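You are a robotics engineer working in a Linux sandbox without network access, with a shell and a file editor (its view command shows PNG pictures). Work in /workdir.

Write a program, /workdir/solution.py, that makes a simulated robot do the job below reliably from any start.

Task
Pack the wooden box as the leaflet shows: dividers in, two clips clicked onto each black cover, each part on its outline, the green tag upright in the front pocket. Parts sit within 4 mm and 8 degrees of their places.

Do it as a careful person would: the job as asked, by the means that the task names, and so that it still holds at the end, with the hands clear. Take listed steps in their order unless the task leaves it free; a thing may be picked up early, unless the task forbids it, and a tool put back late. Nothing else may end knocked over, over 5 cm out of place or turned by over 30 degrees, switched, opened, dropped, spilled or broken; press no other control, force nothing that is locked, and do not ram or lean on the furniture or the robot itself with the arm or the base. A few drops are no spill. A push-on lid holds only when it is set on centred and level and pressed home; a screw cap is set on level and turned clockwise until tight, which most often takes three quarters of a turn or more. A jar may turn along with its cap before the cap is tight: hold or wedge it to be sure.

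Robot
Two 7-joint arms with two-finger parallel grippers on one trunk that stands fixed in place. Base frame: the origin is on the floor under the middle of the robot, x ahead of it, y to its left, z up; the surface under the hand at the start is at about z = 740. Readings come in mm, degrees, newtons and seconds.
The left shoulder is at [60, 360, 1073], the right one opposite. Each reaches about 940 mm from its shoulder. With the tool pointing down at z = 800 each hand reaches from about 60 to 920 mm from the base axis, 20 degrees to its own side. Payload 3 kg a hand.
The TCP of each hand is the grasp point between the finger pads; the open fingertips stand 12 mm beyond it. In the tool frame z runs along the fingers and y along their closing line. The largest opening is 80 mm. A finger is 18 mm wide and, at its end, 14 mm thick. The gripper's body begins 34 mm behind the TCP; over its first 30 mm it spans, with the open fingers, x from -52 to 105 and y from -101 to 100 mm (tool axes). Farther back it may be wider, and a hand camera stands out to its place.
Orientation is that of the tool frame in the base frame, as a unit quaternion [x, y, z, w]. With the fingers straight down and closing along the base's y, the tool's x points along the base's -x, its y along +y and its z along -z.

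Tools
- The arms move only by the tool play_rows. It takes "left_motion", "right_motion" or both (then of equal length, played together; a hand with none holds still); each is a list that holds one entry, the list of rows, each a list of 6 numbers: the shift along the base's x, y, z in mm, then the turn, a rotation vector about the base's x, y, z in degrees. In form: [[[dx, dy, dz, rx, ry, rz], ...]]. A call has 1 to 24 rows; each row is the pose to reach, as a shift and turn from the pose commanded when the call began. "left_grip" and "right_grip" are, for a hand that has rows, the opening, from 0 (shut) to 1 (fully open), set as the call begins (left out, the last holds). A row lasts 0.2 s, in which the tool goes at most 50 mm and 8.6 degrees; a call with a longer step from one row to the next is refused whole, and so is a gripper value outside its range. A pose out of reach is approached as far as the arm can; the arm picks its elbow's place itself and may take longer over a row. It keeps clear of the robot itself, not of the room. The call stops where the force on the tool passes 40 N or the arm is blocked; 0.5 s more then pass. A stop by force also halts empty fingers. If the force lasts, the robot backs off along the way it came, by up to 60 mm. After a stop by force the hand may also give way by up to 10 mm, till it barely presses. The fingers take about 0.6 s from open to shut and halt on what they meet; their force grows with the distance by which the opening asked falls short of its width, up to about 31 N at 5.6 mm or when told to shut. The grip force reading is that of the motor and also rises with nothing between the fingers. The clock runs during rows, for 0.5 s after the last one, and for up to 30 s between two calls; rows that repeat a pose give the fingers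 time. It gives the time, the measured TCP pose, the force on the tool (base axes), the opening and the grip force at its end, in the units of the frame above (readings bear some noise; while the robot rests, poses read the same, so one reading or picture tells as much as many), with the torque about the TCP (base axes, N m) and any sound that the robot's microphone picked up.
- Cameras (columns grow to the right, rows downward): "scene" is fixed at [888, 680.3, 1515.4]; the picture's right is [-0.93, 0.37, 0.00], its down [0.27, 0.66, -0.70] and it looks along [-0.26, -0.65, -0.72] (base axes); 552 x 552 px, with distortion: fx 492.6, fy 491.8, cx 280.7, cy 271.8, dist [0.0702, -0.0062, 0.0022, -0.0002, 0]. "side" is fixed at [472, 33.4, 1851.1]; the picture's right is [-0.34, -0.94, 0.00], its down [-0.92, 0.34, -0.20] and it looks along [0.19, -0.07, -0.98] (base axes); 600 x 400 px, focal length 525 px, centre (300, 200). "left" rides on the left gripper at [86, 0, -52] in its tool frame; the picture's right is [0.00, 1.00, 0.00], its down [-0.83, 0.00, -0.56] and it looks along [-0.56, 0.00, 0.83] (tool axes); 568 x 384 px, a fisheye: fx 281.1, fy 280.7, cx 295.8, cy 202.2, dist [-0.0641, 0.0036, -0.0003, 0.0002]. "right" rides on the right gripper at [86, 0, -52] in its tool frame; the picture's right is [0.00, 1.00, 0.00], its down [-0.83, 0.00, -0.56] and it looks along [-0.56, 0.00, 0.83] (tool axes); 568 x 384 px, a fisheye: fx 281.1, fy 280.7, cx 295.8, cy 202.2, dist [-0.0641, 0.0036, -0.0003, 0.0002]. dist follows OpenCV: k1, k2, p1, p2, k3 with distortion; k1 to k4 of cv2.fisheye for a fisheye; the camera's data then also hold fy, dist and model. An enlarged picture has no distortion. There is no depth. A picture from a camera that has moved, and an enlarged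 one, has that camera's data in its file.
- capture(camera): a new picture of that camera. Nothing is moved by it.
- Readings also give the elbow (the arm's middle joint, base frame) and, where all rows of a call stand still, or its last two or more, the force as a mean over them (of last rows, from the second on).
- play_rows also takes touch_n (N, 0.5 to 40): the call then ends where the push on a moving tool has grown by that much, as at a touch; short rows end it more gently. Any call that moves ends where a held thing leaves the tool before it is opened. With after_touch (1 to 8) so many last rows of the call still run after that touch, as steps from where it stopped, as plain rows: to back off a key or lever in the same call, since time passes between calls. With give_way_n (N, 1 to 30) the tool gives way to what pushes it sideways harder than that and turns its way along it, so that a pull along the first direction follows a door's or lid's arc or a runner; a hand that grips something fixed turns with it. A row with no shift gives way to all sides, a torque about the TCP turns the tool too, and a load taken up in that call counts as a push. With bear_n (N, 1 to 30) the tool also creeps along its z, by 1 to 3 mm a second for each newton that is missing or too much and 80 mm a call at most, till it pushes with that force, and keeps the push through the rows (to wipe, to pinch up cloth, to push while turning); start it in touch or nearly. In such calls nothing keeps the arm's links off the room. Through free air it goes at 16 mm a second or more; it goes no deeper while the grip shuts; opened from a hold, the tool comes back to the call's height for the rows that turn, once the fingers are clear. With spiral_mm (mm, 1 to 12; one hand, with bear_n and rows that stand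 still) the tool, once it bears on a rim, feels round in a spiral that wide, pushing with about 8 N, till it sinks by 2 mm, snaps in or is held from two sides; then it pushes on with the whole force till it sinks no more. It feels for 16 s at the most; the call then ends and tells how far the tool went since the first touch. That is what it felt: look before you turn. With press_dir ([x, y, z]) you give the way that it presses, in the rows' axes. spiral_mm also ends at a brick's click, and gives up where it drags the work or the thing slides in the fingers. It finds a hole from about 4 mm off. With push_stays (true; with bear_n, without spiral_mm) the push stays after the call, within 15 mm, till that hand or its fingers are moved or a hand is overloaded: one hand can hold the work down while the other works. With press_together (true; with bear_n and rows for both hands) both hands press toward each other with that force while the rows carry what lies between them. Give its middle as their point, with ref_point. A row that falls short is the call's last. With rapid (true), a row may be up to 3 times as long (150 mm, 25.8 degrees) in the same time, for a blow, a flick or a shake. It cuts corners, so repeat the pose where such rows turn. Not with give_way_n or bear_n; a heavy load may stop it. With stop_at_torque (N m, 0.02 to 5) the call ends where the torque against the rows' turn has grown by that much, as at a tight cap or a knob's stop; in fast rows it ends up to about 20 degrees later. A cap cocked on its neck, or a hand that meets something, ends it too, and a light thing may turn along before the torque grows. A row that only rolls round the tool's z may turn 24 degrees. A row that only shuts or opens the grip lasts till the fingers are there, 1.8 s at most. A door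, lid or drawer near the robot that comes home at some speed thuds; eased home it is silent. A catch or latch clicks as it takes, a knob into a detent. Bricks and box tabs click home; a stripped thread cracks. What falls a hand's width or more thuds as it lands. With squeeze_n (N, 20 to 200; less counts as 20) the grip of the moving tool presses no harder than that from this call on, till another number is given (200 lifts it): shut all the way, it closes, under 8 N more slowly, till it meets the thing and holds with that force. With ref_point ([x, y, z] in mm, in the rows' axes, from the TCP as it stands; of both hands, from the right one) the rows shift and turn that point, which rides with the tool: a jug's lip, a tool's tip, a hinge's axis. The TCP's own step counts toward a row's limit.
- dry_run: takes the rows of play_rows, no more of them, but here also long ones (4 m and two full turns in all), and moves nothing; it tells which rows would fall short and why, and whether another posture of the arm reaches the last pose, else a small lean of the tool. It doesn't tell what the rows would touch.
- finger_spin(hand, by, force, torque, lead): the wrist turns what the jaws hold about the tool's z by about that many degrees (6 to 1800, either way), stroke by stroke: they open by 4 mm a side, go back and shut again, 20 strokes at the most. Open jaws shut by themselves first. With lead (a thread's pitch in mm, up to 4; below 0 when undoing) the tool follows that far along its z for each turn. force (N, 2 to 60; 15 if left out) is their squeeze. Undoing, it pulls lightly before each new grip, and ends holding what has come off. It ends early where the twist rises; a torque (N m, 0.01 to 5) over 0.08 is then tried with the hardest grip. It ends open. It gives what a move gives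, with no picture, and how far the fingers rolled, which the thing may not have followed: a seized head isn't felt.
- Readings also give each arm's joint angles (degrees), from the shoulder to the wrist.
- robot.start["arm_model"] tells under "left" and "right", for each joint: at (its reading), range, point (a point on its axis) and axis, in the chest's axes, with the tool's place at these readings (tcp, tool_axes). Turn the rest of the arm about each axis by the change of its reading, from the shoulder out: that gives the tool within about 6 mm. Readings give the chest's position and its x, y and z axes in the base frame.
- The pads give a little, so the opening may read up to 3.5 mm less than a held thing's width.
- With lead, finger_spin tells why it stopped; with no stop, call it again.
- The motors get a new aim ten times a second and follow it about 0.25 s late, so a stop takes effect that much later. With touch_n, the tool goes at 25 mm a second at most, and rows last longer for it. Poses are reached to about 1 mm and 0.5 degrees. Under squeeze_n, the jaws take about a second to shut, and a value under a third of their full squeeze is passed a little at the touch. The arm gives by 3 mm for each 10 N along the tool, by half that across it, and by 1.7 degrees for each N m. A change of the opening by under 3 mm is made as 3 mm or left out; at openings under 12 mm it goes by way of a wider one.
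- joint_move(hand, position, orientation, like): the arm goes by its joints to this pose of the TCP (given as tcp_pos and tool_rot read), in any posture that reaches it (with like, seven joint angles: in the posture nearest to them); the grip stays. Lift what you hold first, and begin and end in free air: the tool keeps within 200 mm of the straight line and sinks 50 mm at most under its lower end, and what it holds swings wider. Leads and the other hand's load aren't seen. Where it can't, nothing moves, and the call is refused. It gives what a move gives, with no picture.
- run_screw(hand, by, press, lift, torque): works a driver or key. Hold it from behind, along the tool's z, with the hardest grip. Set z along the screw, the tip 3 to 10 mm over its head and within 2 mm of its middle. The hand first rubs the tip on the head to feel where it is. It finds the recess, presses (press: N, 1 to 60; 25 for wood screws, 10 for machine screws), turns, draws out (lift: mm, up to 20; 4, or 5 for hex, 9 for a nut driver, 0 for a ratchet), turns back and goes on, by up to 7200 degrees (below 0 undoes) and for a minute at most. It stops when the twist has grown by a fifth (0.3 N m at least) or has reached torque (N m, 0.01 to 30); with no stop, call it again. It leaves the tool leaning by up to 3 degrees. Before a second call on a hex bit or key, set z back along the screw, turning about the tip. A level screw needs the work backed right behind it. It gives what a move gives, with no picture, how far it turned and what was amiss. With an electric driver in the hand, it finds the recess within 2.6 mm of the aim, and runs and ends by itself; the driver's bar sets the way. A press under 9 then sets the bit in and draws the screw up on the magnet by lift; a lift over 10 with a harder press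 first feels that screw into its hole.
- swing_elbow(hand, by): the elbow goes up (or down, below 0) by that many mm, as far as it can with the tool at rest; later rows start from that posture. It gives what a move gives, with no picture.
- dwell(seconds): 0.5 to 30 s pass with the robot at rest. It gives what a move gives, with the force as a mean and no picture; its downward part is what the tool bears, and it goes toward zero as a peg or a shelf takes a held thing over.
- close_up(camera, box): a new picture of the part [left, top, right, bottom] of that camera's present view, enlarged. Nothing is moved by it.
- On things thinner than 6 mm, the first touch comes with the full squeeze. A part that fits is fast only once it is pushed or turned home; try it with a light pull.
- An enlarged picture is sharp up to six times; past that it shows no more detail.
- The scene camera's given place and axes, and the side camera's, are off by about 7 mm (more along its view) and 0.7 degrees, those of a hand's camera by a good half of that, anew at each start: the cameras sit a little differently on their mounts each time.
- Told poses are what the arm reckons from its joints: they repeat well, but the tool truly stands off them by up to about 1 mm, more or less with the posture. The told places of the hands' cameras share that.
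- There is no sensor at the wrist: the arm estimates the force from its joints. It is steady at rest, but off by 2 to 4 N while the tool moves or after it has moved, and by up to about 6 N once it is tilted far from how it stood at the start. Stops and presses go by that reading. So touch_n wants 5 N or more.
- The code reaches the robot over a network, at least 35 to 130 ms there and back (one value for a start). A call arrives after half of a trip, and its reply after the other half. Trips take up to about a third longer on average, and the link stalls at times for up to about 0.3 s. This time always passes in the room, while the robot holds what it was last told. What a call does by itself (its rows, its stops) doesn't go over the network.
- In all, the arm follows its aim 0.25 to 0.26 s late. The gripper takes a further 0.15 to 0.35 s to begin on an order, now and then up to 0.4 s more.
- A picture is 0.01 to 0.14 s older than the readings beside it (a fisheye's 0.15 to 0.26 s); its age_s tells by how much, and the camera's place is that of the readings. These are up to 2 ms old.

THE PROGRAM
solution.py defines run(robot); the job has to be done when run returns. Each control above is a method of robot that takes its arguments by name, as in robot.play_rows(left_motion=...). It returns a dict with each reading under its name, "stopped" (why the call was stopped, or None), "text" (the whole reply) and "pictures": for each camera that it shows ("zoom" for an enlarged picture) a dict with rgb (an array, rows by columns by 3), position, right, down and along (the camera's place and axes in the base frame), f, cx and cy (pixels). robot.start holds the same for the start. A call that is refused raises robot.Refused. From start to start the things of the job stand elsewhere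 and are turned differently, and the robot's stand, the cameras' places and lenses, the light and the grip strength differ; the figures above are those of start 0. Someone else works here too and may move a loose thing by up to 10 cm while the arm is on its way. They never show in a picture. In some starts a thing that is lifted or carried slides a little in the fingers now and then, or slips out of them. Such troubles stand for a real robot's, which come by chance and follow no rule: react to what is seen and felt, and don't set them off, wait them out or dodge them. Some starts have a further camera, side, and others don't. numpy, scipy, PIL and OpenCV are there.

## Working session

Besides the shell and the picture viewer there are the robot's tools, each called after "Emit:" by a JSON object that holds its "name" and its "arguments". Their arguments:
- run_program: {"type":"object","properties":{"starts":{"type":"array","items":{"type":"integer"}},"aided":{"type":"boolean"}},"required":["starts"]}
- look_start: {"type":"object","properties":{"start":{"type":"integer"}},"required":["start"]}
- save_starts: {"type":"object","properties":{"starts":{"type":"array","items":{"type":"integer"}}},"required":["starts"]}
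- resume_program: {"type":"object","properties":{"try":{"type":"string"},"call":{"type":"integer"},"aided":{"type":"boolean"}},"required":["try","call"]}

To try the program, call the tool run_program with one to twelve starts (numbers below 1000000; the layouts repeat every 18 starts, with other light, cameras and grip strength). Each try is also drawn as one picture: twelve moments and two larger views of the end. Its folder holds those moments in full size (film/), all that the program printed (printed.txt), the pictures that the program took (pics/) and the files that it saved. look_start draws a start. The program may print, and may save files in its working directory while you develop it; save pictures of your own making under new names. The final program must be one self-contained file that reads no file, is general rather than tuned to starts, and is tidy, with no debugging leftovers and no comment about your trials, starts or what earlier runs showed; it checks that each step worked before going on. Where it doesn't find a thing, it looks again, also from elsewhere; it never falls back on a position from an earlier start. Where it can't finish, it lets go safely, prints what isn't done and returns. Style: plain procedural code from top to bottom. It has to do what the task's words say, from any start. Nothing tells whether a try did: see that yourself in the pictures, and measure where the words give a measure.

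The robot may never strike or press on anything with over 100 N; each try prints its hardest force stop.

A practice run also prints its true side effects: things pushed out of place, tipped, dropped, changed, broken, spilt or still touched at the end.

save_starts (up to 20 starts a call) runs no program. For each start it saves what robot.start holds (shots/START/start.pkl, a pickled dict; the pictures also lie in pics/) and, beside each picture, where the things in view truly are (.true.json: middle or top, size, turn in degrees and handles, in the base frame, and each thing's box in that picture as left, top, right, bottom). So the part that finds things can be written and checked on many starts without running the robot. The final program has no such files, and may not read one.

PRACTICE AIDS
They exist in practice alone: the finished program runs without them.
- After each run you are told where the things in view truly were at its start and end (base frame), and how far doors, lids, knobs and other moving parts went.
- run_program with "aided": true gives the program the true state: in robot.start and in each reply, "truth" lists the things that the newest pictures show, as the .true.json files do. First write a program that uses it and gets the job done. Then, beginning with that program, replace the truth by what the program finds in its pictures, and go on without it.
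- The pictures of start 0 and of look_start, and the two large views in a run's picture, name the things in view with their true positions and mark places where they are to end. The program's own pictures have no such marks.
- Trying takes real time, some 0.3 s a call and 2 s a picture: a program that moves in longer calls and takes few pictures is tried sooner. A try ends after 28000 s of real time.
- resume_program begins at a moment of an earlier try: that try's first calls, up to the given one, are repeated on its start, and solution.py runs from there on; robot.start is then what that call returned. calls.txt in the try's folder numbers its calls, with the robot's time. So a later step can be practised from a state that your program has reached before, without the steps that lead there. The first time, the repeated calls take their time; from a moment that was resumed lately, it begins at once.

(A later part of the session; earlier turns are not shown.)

```bash
cd /workdir; sed -n 330,640p src/60_do.py; cat src/70_run.py
```

```text
        set_grip(hand, way["hold"])
    note("take", kind, hand, short, width(hand), push(hand))
    if short >= 2.5 or not holding(hand, way):
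        set_grip(hand, way["before"])
        move(hand, in_reach(hand, shifted(S["aim"][hand], 60 * up)), step=10)
        return False
    load_up(thing, job["key"])
    move(hand, raised(S["aim"][hand], 25 if kind in PLATES else 12), step=5)
    return True


def drag(thing, hand, tool, shift):
    """Press on a thing with shut fingers and slide it along."""
    note("== drag", thing["kind"], hand, angles(hand, tool), tool[:3, 3], shift)
    use(hand)
    set_grip(hand, 0)
    travel(hand, raised(tool, 25))
    settle(hand, raised(tool, 15))
    felt = lower(hand, raised(tool, -6), 1.5) - 6
    note("felt", felt, push(hand))
    if abs(felt) < 4.5:
        move(hand, shifted(S["aim"][hand], shift), step=5, bear_n=5)
        place(thing, shifted(thing["pose"], shift))
    move(hand, in_reach(hand, raised(tool_pose(hand), 50)), step=8)


def lean_in(hand, tool):
    """Bring a hand upright to its own side of a meeting and lean it from there into the pose."""
    travel(hand, tool_at([tool[0, 3], SIDE[hand] * 230, MEETING[2]], angles(hand, tool)[0]))
    move(hand, tool, step=20, rest=1)
    settle(hand, tool)


def hand_over(job):
    """Pass the held thing to the other hand; False if that didn't get hold of it."""
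    giver, (key, giving, taking) = job["hand"], job["meeting"]
    hand, way = key[0], GRIPS[job["thing"]["kind"]][key[1]]
    lean_in(giver, giving)
    set_grip(hand, way["before"])
    lean_in(hand, taking @ pose_at([0, 0, -45]))
    lower(hand, taking)
    set_grip(hand, way["hold"])
    note("handover", change_of(tool_pose(hand), taking), width(hand), S["read"][hand + "_contact_force"])
    taken = holding(hand, way)
    if taken:
        load_up(job["thing"], key)
    free, opening = (giver, job["way"]["after"]) if taken else (hand, way["before"])
    set_grip(free, opening)
    move(free, S["aim"][free] @ pose_at([0, 0, -60]), step=6)
    use(OTHER[free])
    return taken


def let_go(hand):
    """Open the grip and draw the hand straight up."""
    opening = S["load"]["way"]["after"]
    unload()
    set_grip(hand, opening)
    move(hand, raised(S["aim"][hand], 22), step=5)
    move(hand, in_reach(hand, raised(S["aim"][hand], 45)), step=15, rest=1)


def tool_for(pose):
    """The tool pose that brings the carried thing to `pose`."""
    return pose @ np.linalg.inv(S["load"]["pose"])


def next_offset(step):
    """A small shift for this attempt at a step: none at first, then to each side in turn."""
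    S["attempts"][step] += 1
    return pose_at([*RETRIES[(S["attempts"][step] - 1) % len(RETRIES)], 0])


def press_clip(hand, seated):
    """Push the held clip down into its socket, keeping it on the socket's axis, till it clicks."""
    S["heard"], idle = "", push(hand)
    for _ in range(26):
        miss, force = (seated - tool_pose(hand))[:3, 3], push(hand) - idle
        note(" press", miss, force, S["heard"])
        if "snap" in S["heard"] or force > 30 or (force > 9 and miss[2] < -3.2) or miss[2] > 5:
            break
        move(hand, shifted(S["aim"][hand], [*(0.6 * miss[:2]), -0.9]))
    note("pressed", miss, force, S["heard"])
    for _ in range(8):
        if push(hand) - idle > 3:
            move(hand, shifted(S["aim"][hand], [*(0.6 * (seated - tool_pose(hand))[:2, 3]), 1.2]))
    return "snap" in S["heard"]


def cover_under(step):
    return min(packed("cover"), key=lambda cover: np.linalg.norm((cover["pose"] - S["box"] @ seat_of(step))[:3, 3]))


def goal_of(step):
    """Where a step's thing has to go now: for a clip, the socket of the cover as that lies."""
    goal = S["box"] @ seat_of(step)
    if STEPS[step][0] != "clip":
        return goal
    sockets = [cover_under(step)["pose"] @ pose_at([0, y, SOCKET_FLOOR]) for y in SOCKETS]
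    return min(sockets, key=lambda socket: np.linalg.norm((socket - goal)[:3, 3]))


def find_socket(hand, step):
    """The middle of a socket's floor, measured past the clip in the hand; None if it isn't seen."""
    cover = cover_under(step)
    found = measure(hand, "cover", cover["pose"], 2.0)
    if found is None:
        return None
    place(cover, found)
    socket = raised(goal_of(step), -SOCKET_FLOOR)
    view = look_past(hand, placed(socket, [0, 0, SOCKET_TOP]), 45)
    found, quality, shown = align("socket", socket, [view], [0.8, 0.8, 0, 0, 0, 0])
    note("socket", change_of(socket, found)[:2], quality, shown, pic=(view, "socket", found))
    return placed(found if quality > 0.4 else socket, [0, 0, SOCKET_FLOOR])


def put_clip(job):
    """Click the held clip into its socket; False if it is still in the hand."""
    hand, step, yaw = job["hand"], job["step"], yaw_of(job["end"])
    for attempt in range(3):
        over = tool_for(pose_at(goal_of(step)[:3, 3] + [0, 0, RIM + 15], yaw))
        travel(hand, in_reach(hand, shifted(over, placed(pose_at([0, 0, 0], yaw), [45, 0, 10 * attempt]))))
        in_hand(hand, 0)
        socket = find_socket(hand, step) if track_box(hand) else None
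        if socket is None:
            continue
        seated = tool_for(pose_at(socket, yaw) @ next_offset(step))
        if move(hand, raised(seated, RIM), rest=1) and lower(hand, raised(seated, 6.5), 3.0) < 2:
            settle(hand, raised(seated, 6.0))
            if press_clip(hand, seated):
                let_go(hand)
                job["thing"].update(on=cover_under(step), pose=goal_of(step))
                S["clicked"].add(step)
                return True
        move(hand, raised(seated, RIM), step=6)
    return False


def set_down(hand, end):
    """Lower the held thing till it stands at `end`; gives how far above that it stopped."""
    tool, past = tool_for(end), -0.3 if S["load"]["thing"]["kind"] in PLATES else 0.3
    short = lower(hand, raised(tool, 3)) + 3
    if short < 4.5:
        short = lower(hand, raised(tool, -past), 1.0) - past
    note("put", S["load"]["thing"]["kind"], hand, short, push(hand))
    return short


def put_in_box(job):
    """Set the held thing on its place in the box; False if it is still in the hand."""
    hand, kind = job["hand"], job["thing"]["kind"]
    seat, near = np.linalg.inv(S["box"]) @ job["end"], np.linalg.norm((job["end"] - job["start"])[:3, 3]) < 12
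    above = RIM + 15 - seat[2, 3]
    for attempt in range(3):
        height = 12
        if attempt or not near:
            travel(hand, in_reach(hand, raised(tool_for(S["box"] @ seat), above)))
            in_hand(hand, job["roll"])
            height = above - 9
            if not track_box(hand):
                continue
        end = S["box"] @ seat @ next_offset(job["step"])
        move(hand, raised(tool_for(end), height), step=10, rest=1)
        settle(hand, raised(tool_for(end), height))
        if set_down(hand, end) < (14 if kind in DIVIDERS else 2.8):
            let_go(hand)
            place(job["thing"], end)
            return True
        move(hand, in_reach(hand, raised(tool_for(end), above + 30)), step=6)
        if kind in DIVIDERS:
            break
    return False


def put_aside(end, roll):
    """Set the held thing down at a resting place."""
    hand, thing = S["load"]["hand"], S["load"]["thing"]
    travel(hand, in_reach(hand, raised(tool_for(end), 60 if thing["kind"] in PLATES else 35)))
    in_hand(hand, roll)
    move(hand, raised(tool_for(end), 28), step=5, rest=1)
    settle(hand, raised(tool_for(end), 28))
    short = set_down(hand, end)
    let_go(hand)
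    place(thing, end)
    return short < 4.5


def press_home(job):
    """Press on a divider with shut fingers; True if its top is felt where that of a seated one is."""
    hand, tips = job["hand"], job["way"]["tips"]
    top = raised(job["thing"]["pose"] @ tool_on(job["way"], job["pitch"]), SIZE["long"][2] - tips[2])
    set_grip(hand, 0)
    travel(hand, raised(top, 30))
    felt = lower(hand, raised(top, -5), 1.5) - 5
    note("felt", felt, push(hand))
    move(hand, raised(top, 40), step=8)
    return abs(felt) < 2.5


def in_place(kind, pose, step):
    """Whether a thing at this pose sits well at a step's place; a clip must also have clicked there."""
    off = np.linalg.inv(goal_of(step)) @ pose
    note("CHECK", kind, off[:3, 3], wrap(yaw_of(off), 180))
    near = np.linalg.norm(off[:2, 3]) < dict(clip=6, tag=4).get(kind, 2.6) and abs(off[2, 3]) < 3 and tilt_of(off) < 8
    return near and (step in S["clicked"] if kind == "clip" else abs(wrap(yaw_of(off), 180)) < 4)


def check(hand, thing):
    """Look whether a packed thing sits at its place in the box; if not, it counts as loose again."""
    kind, yaw = thing["kind"], angles(hand, S["aim"][hand])[0]
    use(hand)
    set_grip(hand, 80)
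    for turn, ahead, height in ((0, 35, 150), (0, 0, 130), (40, 20, 170)):
        yaw -= turn * np.sign(yaw - easy_yaw(hand, thing["pose"][:3, 3]))
        over = placed(pose_at(goal_of(thing["step"])[:3, 3] * [1, 1, 0], yaw), [ahead, 0, TABLE + height])
        travel(hand, in_reach(hand, tool_at(over, yaw)))
        found = measure(hand, kind, thing["pose"]) if track_box(hand) else None
        if found is not None:
            place(thing, found)
            thing["step"] = thing["step"] if in_place(kind, found, thing["step"]) else None
            return
    look_again(hand, thing)


def put_anywhere(roll):
    """Set the held thing down at the nearest resting place, or else where it was taken."""
    thing = S["load"]["thing"]
    rest = first_resting_place(thing, [S["load"]["key"]], None, obstacles(but=thing))
    return put_aside(rest[1] if rest else thing["pose"], roll)


def carry(job):
    """Bring the thing just taken to the end of its way and check it there; False if it has to be looked for."""
    hand, thing, step = job["hand"], job["thing"], job["step"]
    kind, upright = thing["kind"], job["way"]["rest"] == UPRIGHT
    if "meeting" in job:
        return put_aside(job["end"], 0) if hand_over(job) else put_anywhere(0) and upright
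    if "direct" not in job:
        return put_aside(job["end"], job["roll"]) and upright
    if not (put_clip(job) if kind == "clip" else put_in_box(job)):
        return put_anywhere(job["roll"])
    thing["step"] = step
    if kind in DIVIDERS:
        return press_home(job)
    check(hand, thing)
    if kind == "clip" and thing["step"] is not None and len(packed("clip")) % 2 == 0:
        check(hand, thing["on"])
    return True


def attempt(job):
    """Take a thing and carry it, and look for it if that goes wrong."""
    hand, thing = job["hand"], job["thing"]
    note("== job", thing["kind"], hand, job["key"][1], job["pitch"], job["roll"], job["start"][:2, 3], job["end"][:2, 3], "direct" in job, "meeting" in job, job["cost"])
    try:
        if take(job) and carry(job):
            return
    except Lost:
        hand = S["load"]["hand"]
        unload()
        note("LOST", thing["kind"], thing["pose"][:3, 3])
        move(hand, in_reach(hand, raised(S["aim"][hand], 50)), step=10)
        if thing["kind"] in DIVIDERS and "direct" in job and np.linalg.norm((thing["pose"] - job["end"])[:2, 3]) < 5:
            place(thing, job["end"])
            if press_home(job):
                thing["step"] = job["step"]
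                return
    look_again(hand, thing)


def pack(step):
    """Try once to bring a thing one stage nearer to its place for this step; one that is in the way there comes first."""
    kind, goal = STEPS[step][0], goal_of(step)
    loose = [thing for thing in S["things"] if thing["kind"] == kind and thing["step"] is None]
    there = [thing for thing in loose if np.linalg.norm((thing["pose"] - goal)[:3, 3]) < 45]
    boxed = [thing for thing in loose if covers(S["box"], np.array(BOX_OUTER), middle_of(kind, thing["pose"]))]
    for thing in there:
        if thing["sure"] and kind not in DIVIDERS and in_place(kind, thing["pose"], step):
            thing.update(step=step, sure=False, on=cover_under(step) if kind == "clip" else None)
            return
    for things in (there, boxed, loose):
        job = plan(things, goal) if things else None
        if job:
            attempt(dict(job, step=step))
            return
        for thing in things:
            way = plan_drag(thing)
            if way:
                drag(thing, *way)
                look_again(way[0], thing)
                return
    raise Stuck("no way was found to bring a " + kind)


# ------------------------------------------------------------------ the job

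def begin(robot):
    start = robot.start
    S.clear()
    S.update(robot=robot, read=start, heard="", box=None, things=[], rack=[], stand=[], load=None,
             attempts=[0] * len(STEPS), clicked=set(), room=np.zeros(grid(MAP_LOW, MAP_HIGH, MAP_PITCH).shape[:2]))
    S["aim"] = {hand: tool_pose(hand) for hand in SIDE}
    S["shoulder"] = {hand: np.array(start["arm_model"][hand]["point"][0]) + start["chest position"] for hand in SIDE}
    S["lens"] = {hand: start["pictures"][hand] for hand in SIDE}
    S["told mount"] = {hand: np.linalg.inv(tool_pose(hand)) @ told_camera(S["lens"][hand]) for hand in SIDE}
    S["mount"] = dict(S["told mount"])


def work():
    """Do the steps in their order, and at the end look once more at the parts on their outlines."""
    survey()
    for _ in range(50):
        pack(steps_left()[0])
        for thing in [] if steps_left() else packed(*COLUMN):
            check(nearer_hand(S["box"][:3, 3]), thing)
        if not steps_left():
            return
    raise Stuck("too many attempts have failed")


def clear_away():
    """Set down what is still held and take both hands away from the box."""
    if S["load"]:
        try:
            put_anywhere(0)
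        except Lost:
            unload()
    for hand in SIDE:
        use(hand)


def run(robot):
    begin(robot)
    for stage in (work, clear_away):
        try:
            stage()
        except (Stuck, robot.Refused) as reason:
            print("Stopped:", reason)
    print("Not packed: " + ", ".join(STEPS[step][0] for step in steps_left()) if steps_left() else "The box is packed.")
```

```bash
cd /workdir; cat dev/build.py dev/devtail.py dev/x2.py dev/an.sh dev/nt.sh
```

```text
import glob,sys,re,ast
src=''.join(open(f).read() for f in sorted(glob.glob('/workdir/src/*.py')))
if len(sys.argv)>1 and sys.argv[1]=='final':
    tree=ast.parse(src); lines=src.split('\n'); drop=set()
    for n in ast.walk(tree):
        if isinstance(n,ast.If) and not n.orelse and all(isinstance(b,ast.Expr) and isinstance(b.value,ast.Call) and getattr(b.value.func,'id','')=='note' for b in n.body): drop|=set(range(n.lineno-1,n.end_lineno))
        if isinstance(n,ast.Expr) and isinstance(n.value,ast.Call) and getattr(n.value.func,'id','')=='note': drop|=set(range(n.lineno-1,n.end_lineno))
    src='\n'.join(l for i,l in enumerate(lines) if i not in drop)
else:
    src+=open('/workdir/dev/rec.py').read()+open('/workdir/dev/devtail.py').read()
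    if sys.argv[1:2]==['exp']: src+=open(sys.argv[2]).read(); del sys.argv[1:3]
    if len(sys.argv)>2:
        d='/workdir/runs/'+sys.argv[1]; src=src.replace('_RESUME=None','_RESUME=%r'%((d+'/state%04d.pkl'%int(sys.argv[2]),d+'/lens.pkl'),))
ast.parse(src); open('/workdir/solution.py','w').write(src); print(len(src.split('\n')),'lines')

# ---- dev only
_out=[None]; _RESUME=None
def note(*a,pic=None,quiet=False):
    def f(v):
        if isinstance(v,np.ndarray): return '['+' '.join('%.1f'%x for x in v.ravel())+']'
        if isinstance(v,(float,np.floating)): return '%.2f'%v
        return str(v)
    n=getattr(S.get('robot'),'n',0)
    line='#%d '%n+' '.join(f(v) for v in a)
    if _out[0] is None: _out[0]=open('notes.txt','w')
    _out[0].write(line+'\n'); _out[0].flush()
    if pic:
        view,kind,pose=pic; im=view['rgb'].copy(); e=edges_of(kind,pose,eye(view)); P=placed(pose,e[:,:3]); P=P[sees(view,P)]
        for u in project(view,P): cv2.circle(im,tuple(np.rint(u*16).astype(int).tolist()),14,(255,0,0),-1,cv2.LINE_AA,4)
        cv2.putText(im,line[:70],(2,26),0,0.45,(255,255,0)); cv2.imwrite('o%04d_%s.jpg'%(n,a[0].replace(' ','')),im[...,::-1])
def _snap():
    d={k:v for k,v in S.items() if k not in('robot','lens')}
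    d['read']={k:v for k,v in S['read'].items() if k!='pictures'}; d['room']=d['room'].astype(np.float16)
    _pickle.dump(d,open('state%04d.pkl'%S['robot'].n,'wb'))
_pack=pack
def pack(step):
    _snap(); return _pack(step)
_align=align
def align(kind,pose,views,spread,frame=None,mount_spread=np.zeros(6),search=True):
    r=_align(kind,pose,views,spread,frame,mount_spread,search)
    if len(views)==1 and views[0].get('n')==S['robot'].n and S.get('grey'):
        _pickle.dump(dict(n=S['robot'].n,kind=kind,pose=pose,spread=spread,frame=frame,out=r,blocks=views[0]['blocks'],tool=views[0]['tool'],hand=views[0]['hand'],
            S={k:S[k] for k in('box','mount','things','grey','load')}),_fits[0]); _fits[0].flush()
    return r
_view_of=view_of
def view_of(hand,picture): return dict(_view_of(hand,picture),n=S['robot'].n)
_run=run; _fits=[None]; _begin=begin; _survey=survey
def begin(robot):
    if not _RESUME: return _begin(robot)
    S.clear(); S.update(_pickle.load(open(_RESUME[0],'rb'))); S['room']=S['room'].astype(float); S['robot']=robot
    S['lens']=_pickle.load(open(_RESUME[1],'rb')); S['skip']=True
def survey(*a):
    if not S.pop('skip',None): return _survey(*a)
def run(robot):
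    _out[0]=None; _fits[0]=open('fits.pkl','wb')
    robot=Rec(robot)
    try: _run(robot)
    finally:
        _snap(); _pickle.dump(S['lens'],open('lens.pkl','wb'))

NAMES={'long divider':'long','short divider':'short','green lot tag':'tag','black trim cover':'cover','grey pull cup':'cup','silver switch bezel':'bezel','white cover clip':'clip'}
def _run(robot):
    begin(robot); survey()
    rng=np.random.default_rng(int(S['box'][0,3]*1000)); drops=[]
    mode=int(rng.integers(0,1000))%2
    good=[0,1,2,3] if mode else [[],[0],[0,1]][rng.integers(3)]
    for step in range(len(STEPS)):
        kind=STEPS[step][0]
        if step in good:
            for _ in range(3):
                if step in steps_left(): pack(step)
            continue
        if not mode and kind not in PLATES and step%2==0: continue
        goal=S['box']@seat_of(step)
        loose=[t for t in S['things'] if t['kind']==kind and t['step'] is None and not t.get('gone')]
        job=plan(loose,goal)
        if not job: continue
        hand,thing=job['hand'],job['thing']
        try:
            if not take(job): continue
            end=in_reach(hand,raised(tool_for(job['end']),RIM+15-seat_of(step)[2,3] if job['direct'] else 35))
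            start=S['aim'][hand]; level=max(start[2,3],end[2,3]); ends=[raised(e,level-e[2,3]) for e in(start,end)]
            lift=clear_height(hand,between(hand,*ends,12)+ends); ends=[in_reach(hand,raised(e,lift)) for e in ends]
            move(hand,ends[0],step=20)
            rows=between(hand,*ends,35); rows+=[rows[-1]]*3
            k=int(rng.integers(0,len(rows)-3)) if rng.random()<0.7 else len(rows)-4
            if k: play(hand,rows[:k])
            play(hand,rows[k:k+5],**{hand+'_grip':(job['way']['span']+(8 if job['way']['hold']==0 else -8))/80})
        except Lost: pass
        if S['load']: unload()
        thing['gone']=True; p=thing['pose'][:3,3].copy()
        move(hand,in_reach(hand,raised(S['aim'][hand],70)),step=10); set_grip(hand,80)
        known=[(t['kind'],t['pose']) for t in S['things'] if t is not thing]
        far=look_round(hand,p)
        T=[t for t in S['robot'].capture(camera=hand)['truth']+robot.capture(camera='scene')['truth'] if NAMES.get(t['name'])==kind]
        T=[t for t in T if all(np.linalg.norm(placed(q,[0,0,SIZE[k][2]/2])[:2]-t['centre'][:2])>6 for k,q in known if k==kind)]
        if not T: note('DROP',kind,'not seen'); continue
        t=min(T,key=lambda t:np.linalg.norm(p[:2]-t['centre'][:2])); c=np.array(t['centre']); near=[]
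        for turn in(-110,0,110):
            yaw=easy_yaw(hand,c)+turn
            travel(hand,in_reach(hand,tool_at(placed(pose_at([c[0],c[1],TABLE],yaw),[35,0,120+SIZE[kind].max()/3]),yaw)))
            near.append(look(hand,c,1.3*SIZE[kind].max()+50))
        note('DROP',kind,c-p,c,'tilt',t['tilt'],t['foot_top_z'],'box',within(S['box'],c))
        strip=lambda v:{k:x for k,x in v.items() if k!='colour'}
        drops.append(dict(kind=kind,t=t,p=p,far=[strip(v) for v in far],near=[strip(v) for v in near],hand=hand,
            S=_pickle.loads(_pickle.dumps({k:S[k] for k in('box','mount','things','grey','load','rack','stand','shoulder')})),index=[i for i,x in enumerate(S['things']) if x is thing][0],room=S['room'].astype(np.float16)))
        thing['pose']=pose_at(c-[0,0,SIZE[kind][2]/2],t['yaw'])
        _pickle.dump(drops,open('drops.pkl','wb'))
#!/bin/bash
# anomalies of a batch
for d in /workdir/runs/$1*; do echo "== $(basename $d) $(grep -c '== job' $d/notes.txt) jobs; $(tail -1 $d/printed.txt | cut -c1-100)"
awk '
/LOST|False$|FALLEN|RIGHT/ {print substr($0,1,110); next}
/ things / {n++; if(n>1) print $1,"things",gsub(/\(/,"("); next}
/ put / {if ($5>2.8||$5<-1.5) print; next}
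/ take / {if ($5>=2.5) print; next}
/ felt / {if ($3>1.5||$3<-1.5) print; next}
/ pressed / {if ($0!~/snap/) print; next}
/ in hand / {s=$0; gsub(/[][]/,"",s); split(s,a," "); if (a[5]^2+a[7]^2>4 || a[11]<0.4) print; next}
/ CHECK / {s=$0; gsub(/[][]/,"",s); split(s,a," "); if (a[4]^2+a[5]^2>5) print; next}
/ box / {s=$0; gsub(/[][]/,"",s); split(s,a," "); if (a[3]^2+a[4]^2>4||a[6]<0.55) print; next}
/ stop / {if ($0!~/changed by as much|left the tool/) print substr($0,1,200)}
' $d/notes.txt | head -${2:-14}; done
#!/bin/bash
# nt.sh run lines
grep -v " press " /workdir/runs/$1/notes.txt | sed 's/stopped in row \([0-9]*\) ([a-z ]*): the force on the tool changed by as much.*tool got/touch r\1/; s/ \[[^][]*, [^][]*, [^][]*, [^][]*, [^][]*, [^][]*, [^][]*\]$//' | tail -${2:-20} | cut -c1-${3:-170}
```

```bash
cd /workdir; python dev/build.py && python -m pyflakes solution.py 2>&1 | head; cat dev/rec.py; cat src/45_fallen.py
```

```text
1953 lines
python3.13: No module named pyflakes
import pickle as _pickle
class Rec:
    """dev only: logs every call"""
    def __init__(s,robot):
        s._r=robot; s.start=robot.start; s.Refused=robot.Refused; s._f=open('log.pkl','wb'); s.n=0
        s._put('start',{},robot.start)
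    def _put(s,name,kw,r):
        r=dict(r); r['pictures']={k:{**v,'rgb':cv2.imencode('.png',v['rgb'],[cv2.IMWRITE_PNG_COMPRESSION,1])[1]} for k,v in r.get('pictures',{}).items()}
        _pickle.dump((name,kw,r),s._f); s._f.flush()
    def __getattr__(s,name):
        def f(**kw):
            try: r=getattr(s._r,name)(**kw)
            except s.Refused as e:
                s._put(name,kw,{'refused':str(e)}); raise
            s.n+=1; s._put(name,kw,r); return r
        return f

# ------------------------------------------------------------------ finding things that have fallen

def marked(kind, view):
    """A view with a fourth colour, which marks the material of this kind of thing. It is fitted by outlines."""
    light, warm, green = tints(view, cv2.GaussianBlur(view["colour"], (0, 0), 0.8 if "model" in view else 1.6))
    mark = MARK
    for value, (low, high), soft in zip((light, warm, -green - warm / 3), MATERIAL[kind], (0.3, 0.05, 0.02)):
        mark = mark * np.clip(0.5 + np.minimum(value - low, high - value) / soft, 0, 1)
    return dict(view, marked=view, colour=np.dstack([view["colour"], mark]).astype(np.float32))


def beside_outline(kind, pose, seen_from, gap):
    """Points `gap` mm inside and outside a thing's outline as seen from a place."""
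    edges = outline_edges(kind, within(pose, seen_from))
    points = placed(pose, edges[:, :3])
    out = np.cross(edges[:, 3:6] @ pose[:3, :3].T, seen_from - points)
    out *= gap / (np.linalg.norm(out, axis=1)[:, None] + 1e-9)
    return points - out, points + out


def agreement(kind, pose, views):
    """How well the outline of a thing at this pose parts its material from the rest, up to 1."""
    steps, total = [], 0
    for view in views:
        inner, outer = beside_outline(kind, pose, eye(view), 1.5)
        marks = sample(view["colour"], project(view, np.array([inner, outer])))[..., 3] / MARK
        steps += list((marks[0] - marks[1] / 2)[sees(view, outer)])
        total += len(outer)
    return sum(steps) / max(len(steps), 0.6 * total)


def rough_poses(kind, rest, views, ground, taken):
    """Scores and poses, at any height, for a thing that rests in this way, the best first."""
    start = resting(kind, rest)
    inner, outer = (beside_outline(kind, start, np.array([0, 0, 1e4]), gap)[side] for side, gap in enumerate((2, 4)))
    weights = np.r_[np.ones(len(inner)), -np.ones(len(outer)) / 2][:, None] / len(inner)
    step = 180 if kind == "clip" and rest != CLIP_SIDE else 500 / SIZE[kind].max()
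    yaws, found = np.arange(0, 180 if rest in (UPRIGHT, UPTURNED) else 360, step), []
    for foot in TABLE + np.arange(0, 70, 8):
        laid = [from_above(view, ground, foot + np.median(inner[:, 2])) for view in views]
        marks = sum(colour[..., 3] * sharp for colour, sharp in laid) / (sum(sharp for _, sharp in laid) + 1e-4) / MARK * ~taken
        for some in np.array_split(yaws, min(len(yaws), 6)):
            for score, x, y, yaw in matches(marks[..., None], ground, np.vstack([inner, outer])[:, :2], lambda yaw: weights, some, 3, 15):
                found.append((score, pose_at([x, y, foot], yaw) @ start))
    return sorted(found, key=lambda option: -option[0])


def fit_outline(kind, pose, views, spreads):
    """Fit a thing to marked views in stages, by its inner edges too if they show: how well it fits, up to 1, and its pose."""
    plain = [view["marked"] for view in views if kind not in PLATES and tilt_of(pose) < 45]
    for spread in spreads:
        pose, quality, shown = align(kind, pose, views + plain, spread, level_frame(kind, pose))
    return (quality * min(1, shown / 0.6) + agreement(kind, pose, views)) / 2 - 0.1 * (tilt_of(pose) > 140), pose


def fit_fallen(kind, rough, views, blocks):
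    """Fit a thing as leaning in any way or, if that is nearly as good, as resting squarely on what is under it."""
    lean = min(14, 1600 / SIZE[kind].max())
    spread = np.array([4, 4, 6, *((14, lean) if kind in PLATES else (lean, 14)), lean / 2])
    score, free = fit_outline(kind, rough, views, np.outer([1, 0.6, 0.25], spread))
    fits = [(score, raised(free, np.clip(-depth_in(kind, free, []), 0, 3)))]
    turned = pose_at([0, 0, 0], wrap(yaw_of(level_frame(kind, free)) - yaw_of(level_frame(kind, rough)), 180)) @ rough
    for level in (rough, shifted(turned, middle_of(kind, free) - middle_of(kind, turned))):
        points = placed(level, np.vstack(pieces_of(kind)))
        fall = height_over(points, [block for block in blocks if block[2] < points[:, 2].min() + 10], -2)
        if abs(fall) < 10:
            score, pose = fit_outline(kind, raised(level, -fall), views, np.outer([0.8, 0.25], spread * [1, 1, 0, 0, 0, 1]))
            fits.append((score + 0.06, pose))
    return max(fits, key=lambda fit: fit[0])


def find_anyhow(thing, views, low, high):
    """Where the views show a thing between two corners, however it lies: scores and poses, the best first."""
    kind, blocks = thing["kind"], obstacles(but=thing)
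    views = [marked(kind, view) for view in views]
    ground = grid(low - SIZE[kind].max() / 2, high + SIZE[kind].max() / 2, 1.5 if kind == "clip" else 2.0)
    taken = height_at(S["room"], ground) > 0
    for other in S["things"]:
        if other is not thing and (MATERIAL[other["kind"]] == MATERIAL[kind] or (other["step"] is None and other["kind"] not in PLATES)):
            frame, half, _ = block_of(other["kind"], other["pose"])
            taken |= covers(frame, half + 2, ground)
    found = []
    for rest in [UPRIGHT] + RESTS[kind]:
        tried = []
        for score, pose in rough_poses(kind, rest, views, ground, taken):
            corners = placed(pose, corners_of(kind))
            if len(tried) == 10 or score < 0.2:
                break
            near = best_views(views, middle_of(kind, pose), 3)
            if near and -14 < depth_in(kind, pose, blocks) < 14 and all(np.abs(corners - other).max() > 10 for other in tried):
                tried.append(corners)
                found.append(fit_fallen(kind, pose, near, blocks))
                note("anyhow", rest, score, middle_of(kind, pose), found[-1][0], middle_of(kind, found[-1][1]), tilt_of(found[-1][1]), depth_in(kind, found[-1][1], blocks))
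    sunk = 14 if kind == "clip" else 7
    return sorted((option for option in found if -sunk < depth_in(kind, option[1], blocks) < 8), key=lambda option: -option[0])


def patterned(kind, pose, views):
    """How much the colour changes from spot to spot where a plate has its print or its notches."""
    areas = [PRINT] if kind == "tag" else [((x - 5, 0, low), (x + 5, 0, high)) for x, low, high in NOTCHES[kind]]
    spots, steps = np.vstack([lattice(*area, 1.5) for area in areas]), [0.0]
    for view in views:
        points = np.array([placed(pose, spots + [aside, 0, 0]) for aside in (-1.5, 1.5)])
        colours = np.log(sample(view["colour"], project(view, points)) + 6)
        steps += list(np.abs(colours[0] - colours[1]).sum(1)[sees(view, points[0])])
    return np.mean(steps)


def right_way_up(kind, pose, views):
    """A pose turned over if it is that of a lying plate whose print or notches show at the other edge."""
    if kind not in PLATES or tilt_of(pose) < 45:
        return pose
    note("way up", kind, *[patterned(kind, turned, views) for turned in (pose, pose @ nudge([0, 0, SIZE[kind][2], 0, 180, 0]))])
    return max(pose, pose @ nudge([0, 0, SIZE[kind][2], 0, 180, 0]), key=lambda turned: patterned(kind, turned, views))
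```

Emit:
{"name": "run_program", "arguments": {"starts": [138,139,140,141,142,143]}}

```text
start 138: the program ran to its end; ended at 924 s after 601 calls; force stops 0; side effects: none; picture: runs/019_start138/film.png
truly, at the start (base frame, mm): wooden set box middle [642.0, 7.0, 769.0], turned -87.0 degrees; long divider middle [695.0, 230.0, 769.0], turned 0.0 degrees; short divider middle [695.0, 320.0, 769.0], turned 0.0 degrees; short divider middle [695.0, 275.0, 769.0], turned 0.0 degrees; black trim cover middle [521.0, -244.0, 747.0], turned -63.0 degrees; grey pull cup middle [826.0, -275.0, 755.0], turned 13.0 degrees; silver switch bezel middle [878.0, -406.0, 748.0], turned -121.0 degrees; black trim cover middle [665.0, -227.0, 747.0], turned -126.0 degrees; grey pull cup middle [725.0, -328.0, 755.0], turned 100.0 degrees; silver switch bezel middle [580.0, -458.0, 748.0], turned -60.0 degrees; green lot tag middle [785.0, 405.0, 778.0], turned -90.0 degrees; white cover clip middle [422.0, 311.0, 752.0], turned -70.0 degrees; white cover clip middle [480.0, 347.0, 752.0], turned -83.0 degrees; white cover clip middle [687.0, 417.0, 752.0], turned -108.0 degrees; white cover clip middle [600.0, 388.0, 752.0], turned -95.0 degrees
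truly, at the end (base frame, mm): wooden set box middle [642.0, 7.0, 769.0], turned -87.0 degrees; long divider middle [646.0, 8.0, 773.0], turned -87.0 degrees; short divider middle [644.0, 55.0, 773.0], turned 3.0 degrees; short divider middle [649.0, -41.0, 773.0], turned 3.0 degrees; black trim cover middle [587.0, 100.0, 757.0], turned -87.0 degrees; grey pull cup middle [702.0, 10.0, 765.0], turned -87.0 degrees; silver switch bezel middle [707.0, -85.0, 758.0], turned -87.0 degrees; black trim cover middle [697.0, 105.0, 757.0], turned 93.0 degrees; grey pull cup middle [592.0, 4.0, 765.0], turned 93.0 degrees; silver switch bezel middle [597.0, -91.0, 758.0], turned 93.0 degrees; green lot tag middle [529.0, -84.0, 792.0], turned 93.0 degrees; white cover clip middle [721.0, 106.0, 771.0], turned -97.0 degrees; white cover clip middle [563.0, 99.0, 771.0], turned -108.0 degrees; white cover clip middle [673.0, 103.0, 771.0], turned -99.0 degrees; white cover clip middle [611.0, 102.0, 771.0], turned -17.0 degrees; blue stock tote middle [670.0, -600.0, 777.0], turned -90.0 degrees
The box is packed.

start 139: the program ran to its end; ended at 1360 s after 861 calls; force stops 0; side effects: none; picture: runs/019_start139/film.png
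truly, at the start (base frame, mm): wooden set box middle [664.0, -85.0, 769.0], turned -97.0 degrees; long divider middle [695.0, 130.0, 769.0], turned 0.0 degrees; short divider middle [695.0, 220.0, 769.0], turned 0.0 degrees; short divider middle [695.0, 175.0, 769.0], turned 0.0 degrees; black trim cover middle [572.0, -320.0, 747.0], turned -99.0 degrees; grey pull cup middle [677.0, -442.0, 755.0], turned -97.0 degrees; silver switch bezel middle [438.0, -457.0, 748.0], turned -101.0 degrees; black trim cover middle [709.0, -332.0, 747.0], turned -101.0 degrees; grey pull cup middle [817.0, -401.0, 755.0], turned 89.0 degrees; silver switch bezel middle [808.0, -509.0, 748.0], turned 65.0 degrees; green lot tag middle [785.0, 305.0, 778.0], turned -90.0 degrees; white cover clip middle [546.0, 178.0, 752.0], turned -50.0 degrees; white cover clip middle [660.0, 345.0, 752.0], turned 6.0 degrees; white cover clip middle [578.0, 334.0, 752.0], turned -96.0 degrees; white cover clip middle [643.0, 287.0, 752.0], turned -72.0 degrees
truly, at the end (base frame, mm): wooden set box middle [664.0, -85.0, 769.0], turned -97.0 degrees; long divider middle [669.0, -86.0, 773.0], turned -97.0 degrees; short divider middle [675.0, -38.0, 773.0], turned -7.0 degrees; short divider middle [663.0, -134.0, 773.0], turned -7.0 degrees; black trim cover middle [626.0, 15.0, 757.0], turned 83.0 degrees; grey pull cup middle [614.0, -79.0, 765.0], turned -97.0 degrees; silver switch bezel middle [712.0, -187.0, 758.0], turned -97.0 degrees; black trim cover middle [733.0, 3.0, 757.0], turned -96.0 degrees; grey pull cup middle [723.0, -92.0, 765.0], turned 83.0 degrees; silver switch bezel middle [603.0, -174.0, 758.0], turned 83.0 degrees; green lot tag middle [537.0, -156.0,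 792.0], turned 83.0 degrees; white cover clip middle [602.0, 18.0, 771.0], turned -120.0 degrees; white cover clip middle [756.0, 1.0, 771.0], turned -96.0 degrees; white cover clip middle [709.0, 6.0, 771.0], turned -175.0 degrees; white cover clip middle [650.0, 12.0, 771.0], turned -151.0 degrees; blue stock tote middle [670.0, 500.0, 777.0], turned -90.0 degrees
The box is packed.

start 140: the program ran to its end; ended at 1202 s after 623 calls; force stops 1, the hardest at 40 N; side effects: none; picture: runs/019_start140/film.png
truly, at the start (base frame, mm): wooden set box middle [678.0, 86.0, 769.0], turned -94.0 degrees; long divider middle [695.0, 330.0, 769.0], turned 0.0 degrees; short divider middle [695.0, 420.0, 769.0], turned 0.0 degrees; short divider middle [695.0, 375.0, 769.0], turned 0.0 degrees; black trim cover middle [529.0, -155.0, 747.0], turned -99.0 degrees; grey pull cup middle [473.0, 93.0, 755.0], turned 21.0 degrees; silver switch bezel middle [567.0, -257.0, 748.0], turned -60.0 degrees; black trim cover middle [742.0, -141.0, 747.0], turned -94.0 degrees; grey pull cup middle [897.0, -232.0, 755.0], turned -54.0 degrees; silver switch bezel middle [735.0, -225.0, 748.0], turned -119.0 degrees; green lot tag middle [785.0, 505.0, 778.0], turned -90.0 degrees; white cover clip middle [525.0, 448.0, 752.0], turned -118.0 degrees; white cover clip middle [531.0, 408.0, 752.0], turned -99.0 degrees; white cover clip middle [690.0, 521.0, 752.0], turned -91.0 degrees; white cover clip middle [734.0, 515.0, 752.0], turned -73.0 degrees
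truly, at the end (base frame, mm): wooden set box middle [679.0, 86.0, 769.0], turned -94.0 degrees; long divider middle [684.0, 86.0, 773.0], turned -94.0 degrees; short divider middle [680.0, 37.0, 773.0], turned -4.0 degrees; short divider middle [686.0, 134.0, 773.0], turned -4.0 degrees; black trim cover middle [634.0, 185.0, 757.0], turned -94.0 degrees; grey pull cup middle [628.0, 89.0, 765.0], turned 86.0 degrees; silver switch bezel middle [732.0, -12.0, 758.0], turned -95.0 degrees; black trim cover middle [745.0, 177.0, 757.0], turned 86.0 degrees; grey pull cup middle [739.0, 81.0, 765.0], turned -94.0 degrees; silver switch bezel middle [622.0, -6.0, 758.0], turned -94.0 degrees; green lot tag middle [785.0, 505.0, 778.0], turned -90.0 degrees; white cover clip middle [657.0, 183.0, 771.0], turned -152.0 degrees; white cover clip middle [610.0, 186.0, 771.0], turned -37.0 degrees; white cover clip middle [721.0, 178.0, 771.0], turned -79.0 degrees; white cover clip middle [769.0, 175.0, 771.0], turned -96.0 degrees; blue stock tote middle [670.0, -500.0, 777.0], turned -90.0 degrees
Stopped: no way was found to bring a bezel
Not packed: bezel, tag

start 141: the program ran to its end; ended at 2219 s after 1234 calls; force stops 0; side effects: none; picture: runs/019_start141/film.png
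truly, at the start (base frame, mm): wooden set box middle [653.0, -61.0, 769.0], turned 6.0 degrees; long divider middle [695.0, 130.0, 769.0], turned 0.0 degrees; short divider middle [695.0, 220.0, 769.0], turned 0.0 degrees; short divider middle [695.0, 175.0, 769.0], turned 0.0 degrees; black trim cover middle [593.0, -312.0, 747.0], turned -88.0 degrees; grey pull cup middle [475.0, -333.0, 755.0], turned -70.0 degrees; silver switch bezel middle [613.0, -468.0, 748.0], turned 177.0 degrees; black trim cover middle [800.0, -284.0, 747.0], turned -101.0 degrees; grey pull cup middle [868.0, -384.0, 755.0], turned 126.0 degrees; silver switch bezel middle [720.0, -475.0, 748.0], turned -94.0 degrees; green lot tag middle [785.0, 305.0, 778.0], turned -90.0 degrees; white cover clip middle [535.0, 237.0, 752.0], turned -126.0 degrees; white cover clip middle [689.0, 332.0, 752.0], turned -80.0 degrees; white cover clip middle [608.0, 324.0, 752.0], turned -67.0 degrees; white cover clip middle [699.0, 291.0, 752.0], turned -86.0 degrees; blue stock tote middle [670.0, 500.0, 777.0], turned -90.0 degrees
truly, at the end (base frame, mm): wooden set box middle [652.0, -61.0, 769.0], turned 6.0 degrees; long divider middle [652.0, -57.0, 773.0], turned -174.0 degrees; short divider middle [604.0, -62.0, 773.0], turned -84.0 degrees; short divider middle [699.0, -52.0, 773.0], turned -84.0 degrees; black trim cover middle [561.0, -122.0, 757.0], turned 6.0 degrees; grey pull cup middle [657.0, -113.0, 765.0], turned 6.0 degrees; silver switch bezel middle [753.0, -102.0, 758.0], turned -174.0 degrees; black trim cover middle [552.0, -13.0, 757.0], turned 6.0 degrees; grey pull cup middle [646.0, -2.0, 765.0], turned -174.0 degrees; silver switch bezel middle [741.0, 8.0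, 758.0], turned -174.0 degrees; green lot tag middle [748.0, -169.0, 792.0], turned -174.0 degrees; white cover clip middle [564.0, -146.0, 771.0], turned 133.0 degrees; white cover clip middle [549.0, 11.0, 771.0], turned -158.0 degrees; white cover clip middle [559.0, -98.0, 771.0], turned -55.0 degrees; white cover clip middle [554.0, -37.0, 771.0], turned -146.0 degrees; blue stock tote middle [670.0, 500.0, 777.0], turned -90.0 degrees
Stopped: no way was found to bring a cover
Not packed: cover, bezel

start 142: the program ran to its end; ended at 3295 s after 1576 calls; force stops 0; side effects: none; picture: runs/019_start142/film.png
truly, at the start (base frame, mm): wooden set box middle [669.0, -213.0, 769.0], turned -97.0 degrees; long divider middle [695.0, 30.0, 769.0], turned 0.0 degrees; short divider middle [695.0, 120.0, 769.0], turned 0.0 degrees; short divider middle [695.0, 75.0, 769.0], turned 0.0 degrees; black trim cover middle [607.0, -442.0, 747.0], turned -72.0 degrees; grey pull cup middle [821.0, -495.0, 755.0], turned 91.0 degrees; silver switch bezel middle [438.0, -434.0, 748.0], turned 41.0 degrees; black trim cover middle [736.0, -431.0, 747.0], turned -91.0 degrees; grey pull cup middle [581.0, -609.0, 755.0], turned -54.0 degrees; silver switch bezel middle [798.0, -606.0, 748.0], turned -137.0 degrees; green lot tag middle [785.0, 205.0, 778.0], turned -90.0 degrees; white cover clip middle [421.0, 166.0, 752.0], turned -1.0 degrees; white cover clip middle [562.0, 148.0, 752.0], turned 95.0 degrees; white cover clip middle [639.0, 240.0, 752.0], turned -95.0 degrees; white cover clip middle [725.0, 182.0, 752.0], turned -11.0 degrees; blue stock tote middle [670.0, 400.0, 777.0], turned -90.0 degrees
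truly, at the end (base frame, mm): wooden set box middle [669.0, -213.0, 769.0], turned -97.0 degrees; long divider middle [673.0, -214.0, 773.0], turned -97.0 degrees; short divider middle [667.0, -262.0, 773.0], turned -7.0 degrees; short divider middle [679.0, -166.0, 773.0], turned -7.0 degrees; black trim cover middle [630.0, -111.0, 757.0], turned -97.0 degrees; grey pull cup middle [729.0, -222.0, 765.0], turned 83.0 degrees; silver switch bezel middle [717.0, -316.0, 758.0], turned 82.0 degrees; black trim cover middle [738.0, -125.0, 757.0], turned -98.0 degrees; grey pull cup middle [619.0, -208.0, 765.0], turned -97.0 degrees; silver switch bezel middle [607.0, -301.0, 758.0], turned -97.0 degrees; green lot tag middle [542.0, -284.0, 792.0], turned 83.0 degrees; white cover clip middle [607.0, -108.0, 771.0], turned -32.0 degrees; white cover clip middle [654.0, -114.0, 771.0], turned -84.0 degrees; white cover clip middle [714.0, -122.0, 771.0], turned 172.0 degrees; white cover clip middle [762.0, -128.0, 771.0], turned 149.0 degrees; blue stock tote middle [670.0, 400.0, 777.0], turned -90.0 degrees
The box is packed.

start 143: the program ran to its end; ended at 2320 s after 1602 calls; force stops 0; side effects: none; picture: runs/019_start143/film.png
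truly, at the start (base frame, mm): wooden set box middle [585.0, -242.0, 769.0], turned -2.0 degrees; long divider middle [695.0, 30.0, 769.0], turned 0.0 degrees; short divider middle [695.0, 120.0, 769.0], turned 0.0 degrees; short divider middle [695.0, 75.0, 769.0], turned 0.0 degrees; black trim cover middle [604.0, -418.0, 747.0], turned -95.0 degrees; grey pull cup middle [473.0, -517.0, 755.0], turned 54.0 degrees; silver switch bezel middle [520.0, -653.0, 748.0], turned -9.0 degrees; black trim cover middle [759.0, -439.0, 747.0], turned -97.0 degrees; grey pull cup middle [647.0, -506.0, 755.0], turned -91.0 degrees; silver switch bezel middle [731.0, -623.0, 748.0], turned -15.0 degrees; green lot tag middle [785.0, 205.0, 778.0], turned -90.0 degrees; white cover clip middle [508.0, 131.0, 752.0], turned -78.0 degrees; white cover clip middle [536.0, 191.0, 752.0], turned 156.0 degrees; white cover clip middle [584.0, 195.0, 752.0], turned -80.0 degrees; white cover clip middle [687.0, 207.0, 752.0], turned -60.0 degrees
truly, at the end (base frame, mm): wooden set box middle [585.0, -242.0, 769.0], turned -2.0 degrees; long divider middle [586.0, -238.0, 773.0], turned -2.0 degrees; short divider middle [634.0, -240.0, 773.0], turned 88.0 degrees; short divider middle [538.0, -236.0, 773.0], turned 88.0 degrees; black trim cover middle [493.0, -181.0, 757.0], turned -2.0 degrees; grey pull cup middle [473.0, -517.0, 755.0], turned 54.0 degrees; silver switch bezel middle [520.0, -653.0, 748.0], turned -9.0 degrees; black trim cover middle [489.0, -291.0, 757.0], turned -2.0 degrees; grey pull cup middle [647.0, -506.0, 755.0], turned -91.0 degrees; silver switch bezel middle [731.0, -623.0, 748.0], turned -15.0 degrees; green lot tag middle [785.0, 205.0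, 778.0], turned -90.0 degrees; white cover clip middle [488.0, -314.0, 771.0], turned -56.0 degrees; white cover clip middle [490.0, -267.0, 771.0], turned -170.0 degrees; white cover clip middle [519.0, -36.0, 752.0], turned -75.0 degrees; white cover clip middle [687.0, 207.0, 752.0], turned -60.0 degrees; blue stock tote middle [670.0, 400.0, 777.0], turned -90.0 degrees
Stopped: too many attempts have failed
Not packed: clip, clip, cup, cup, bezel, bezel, tag
```

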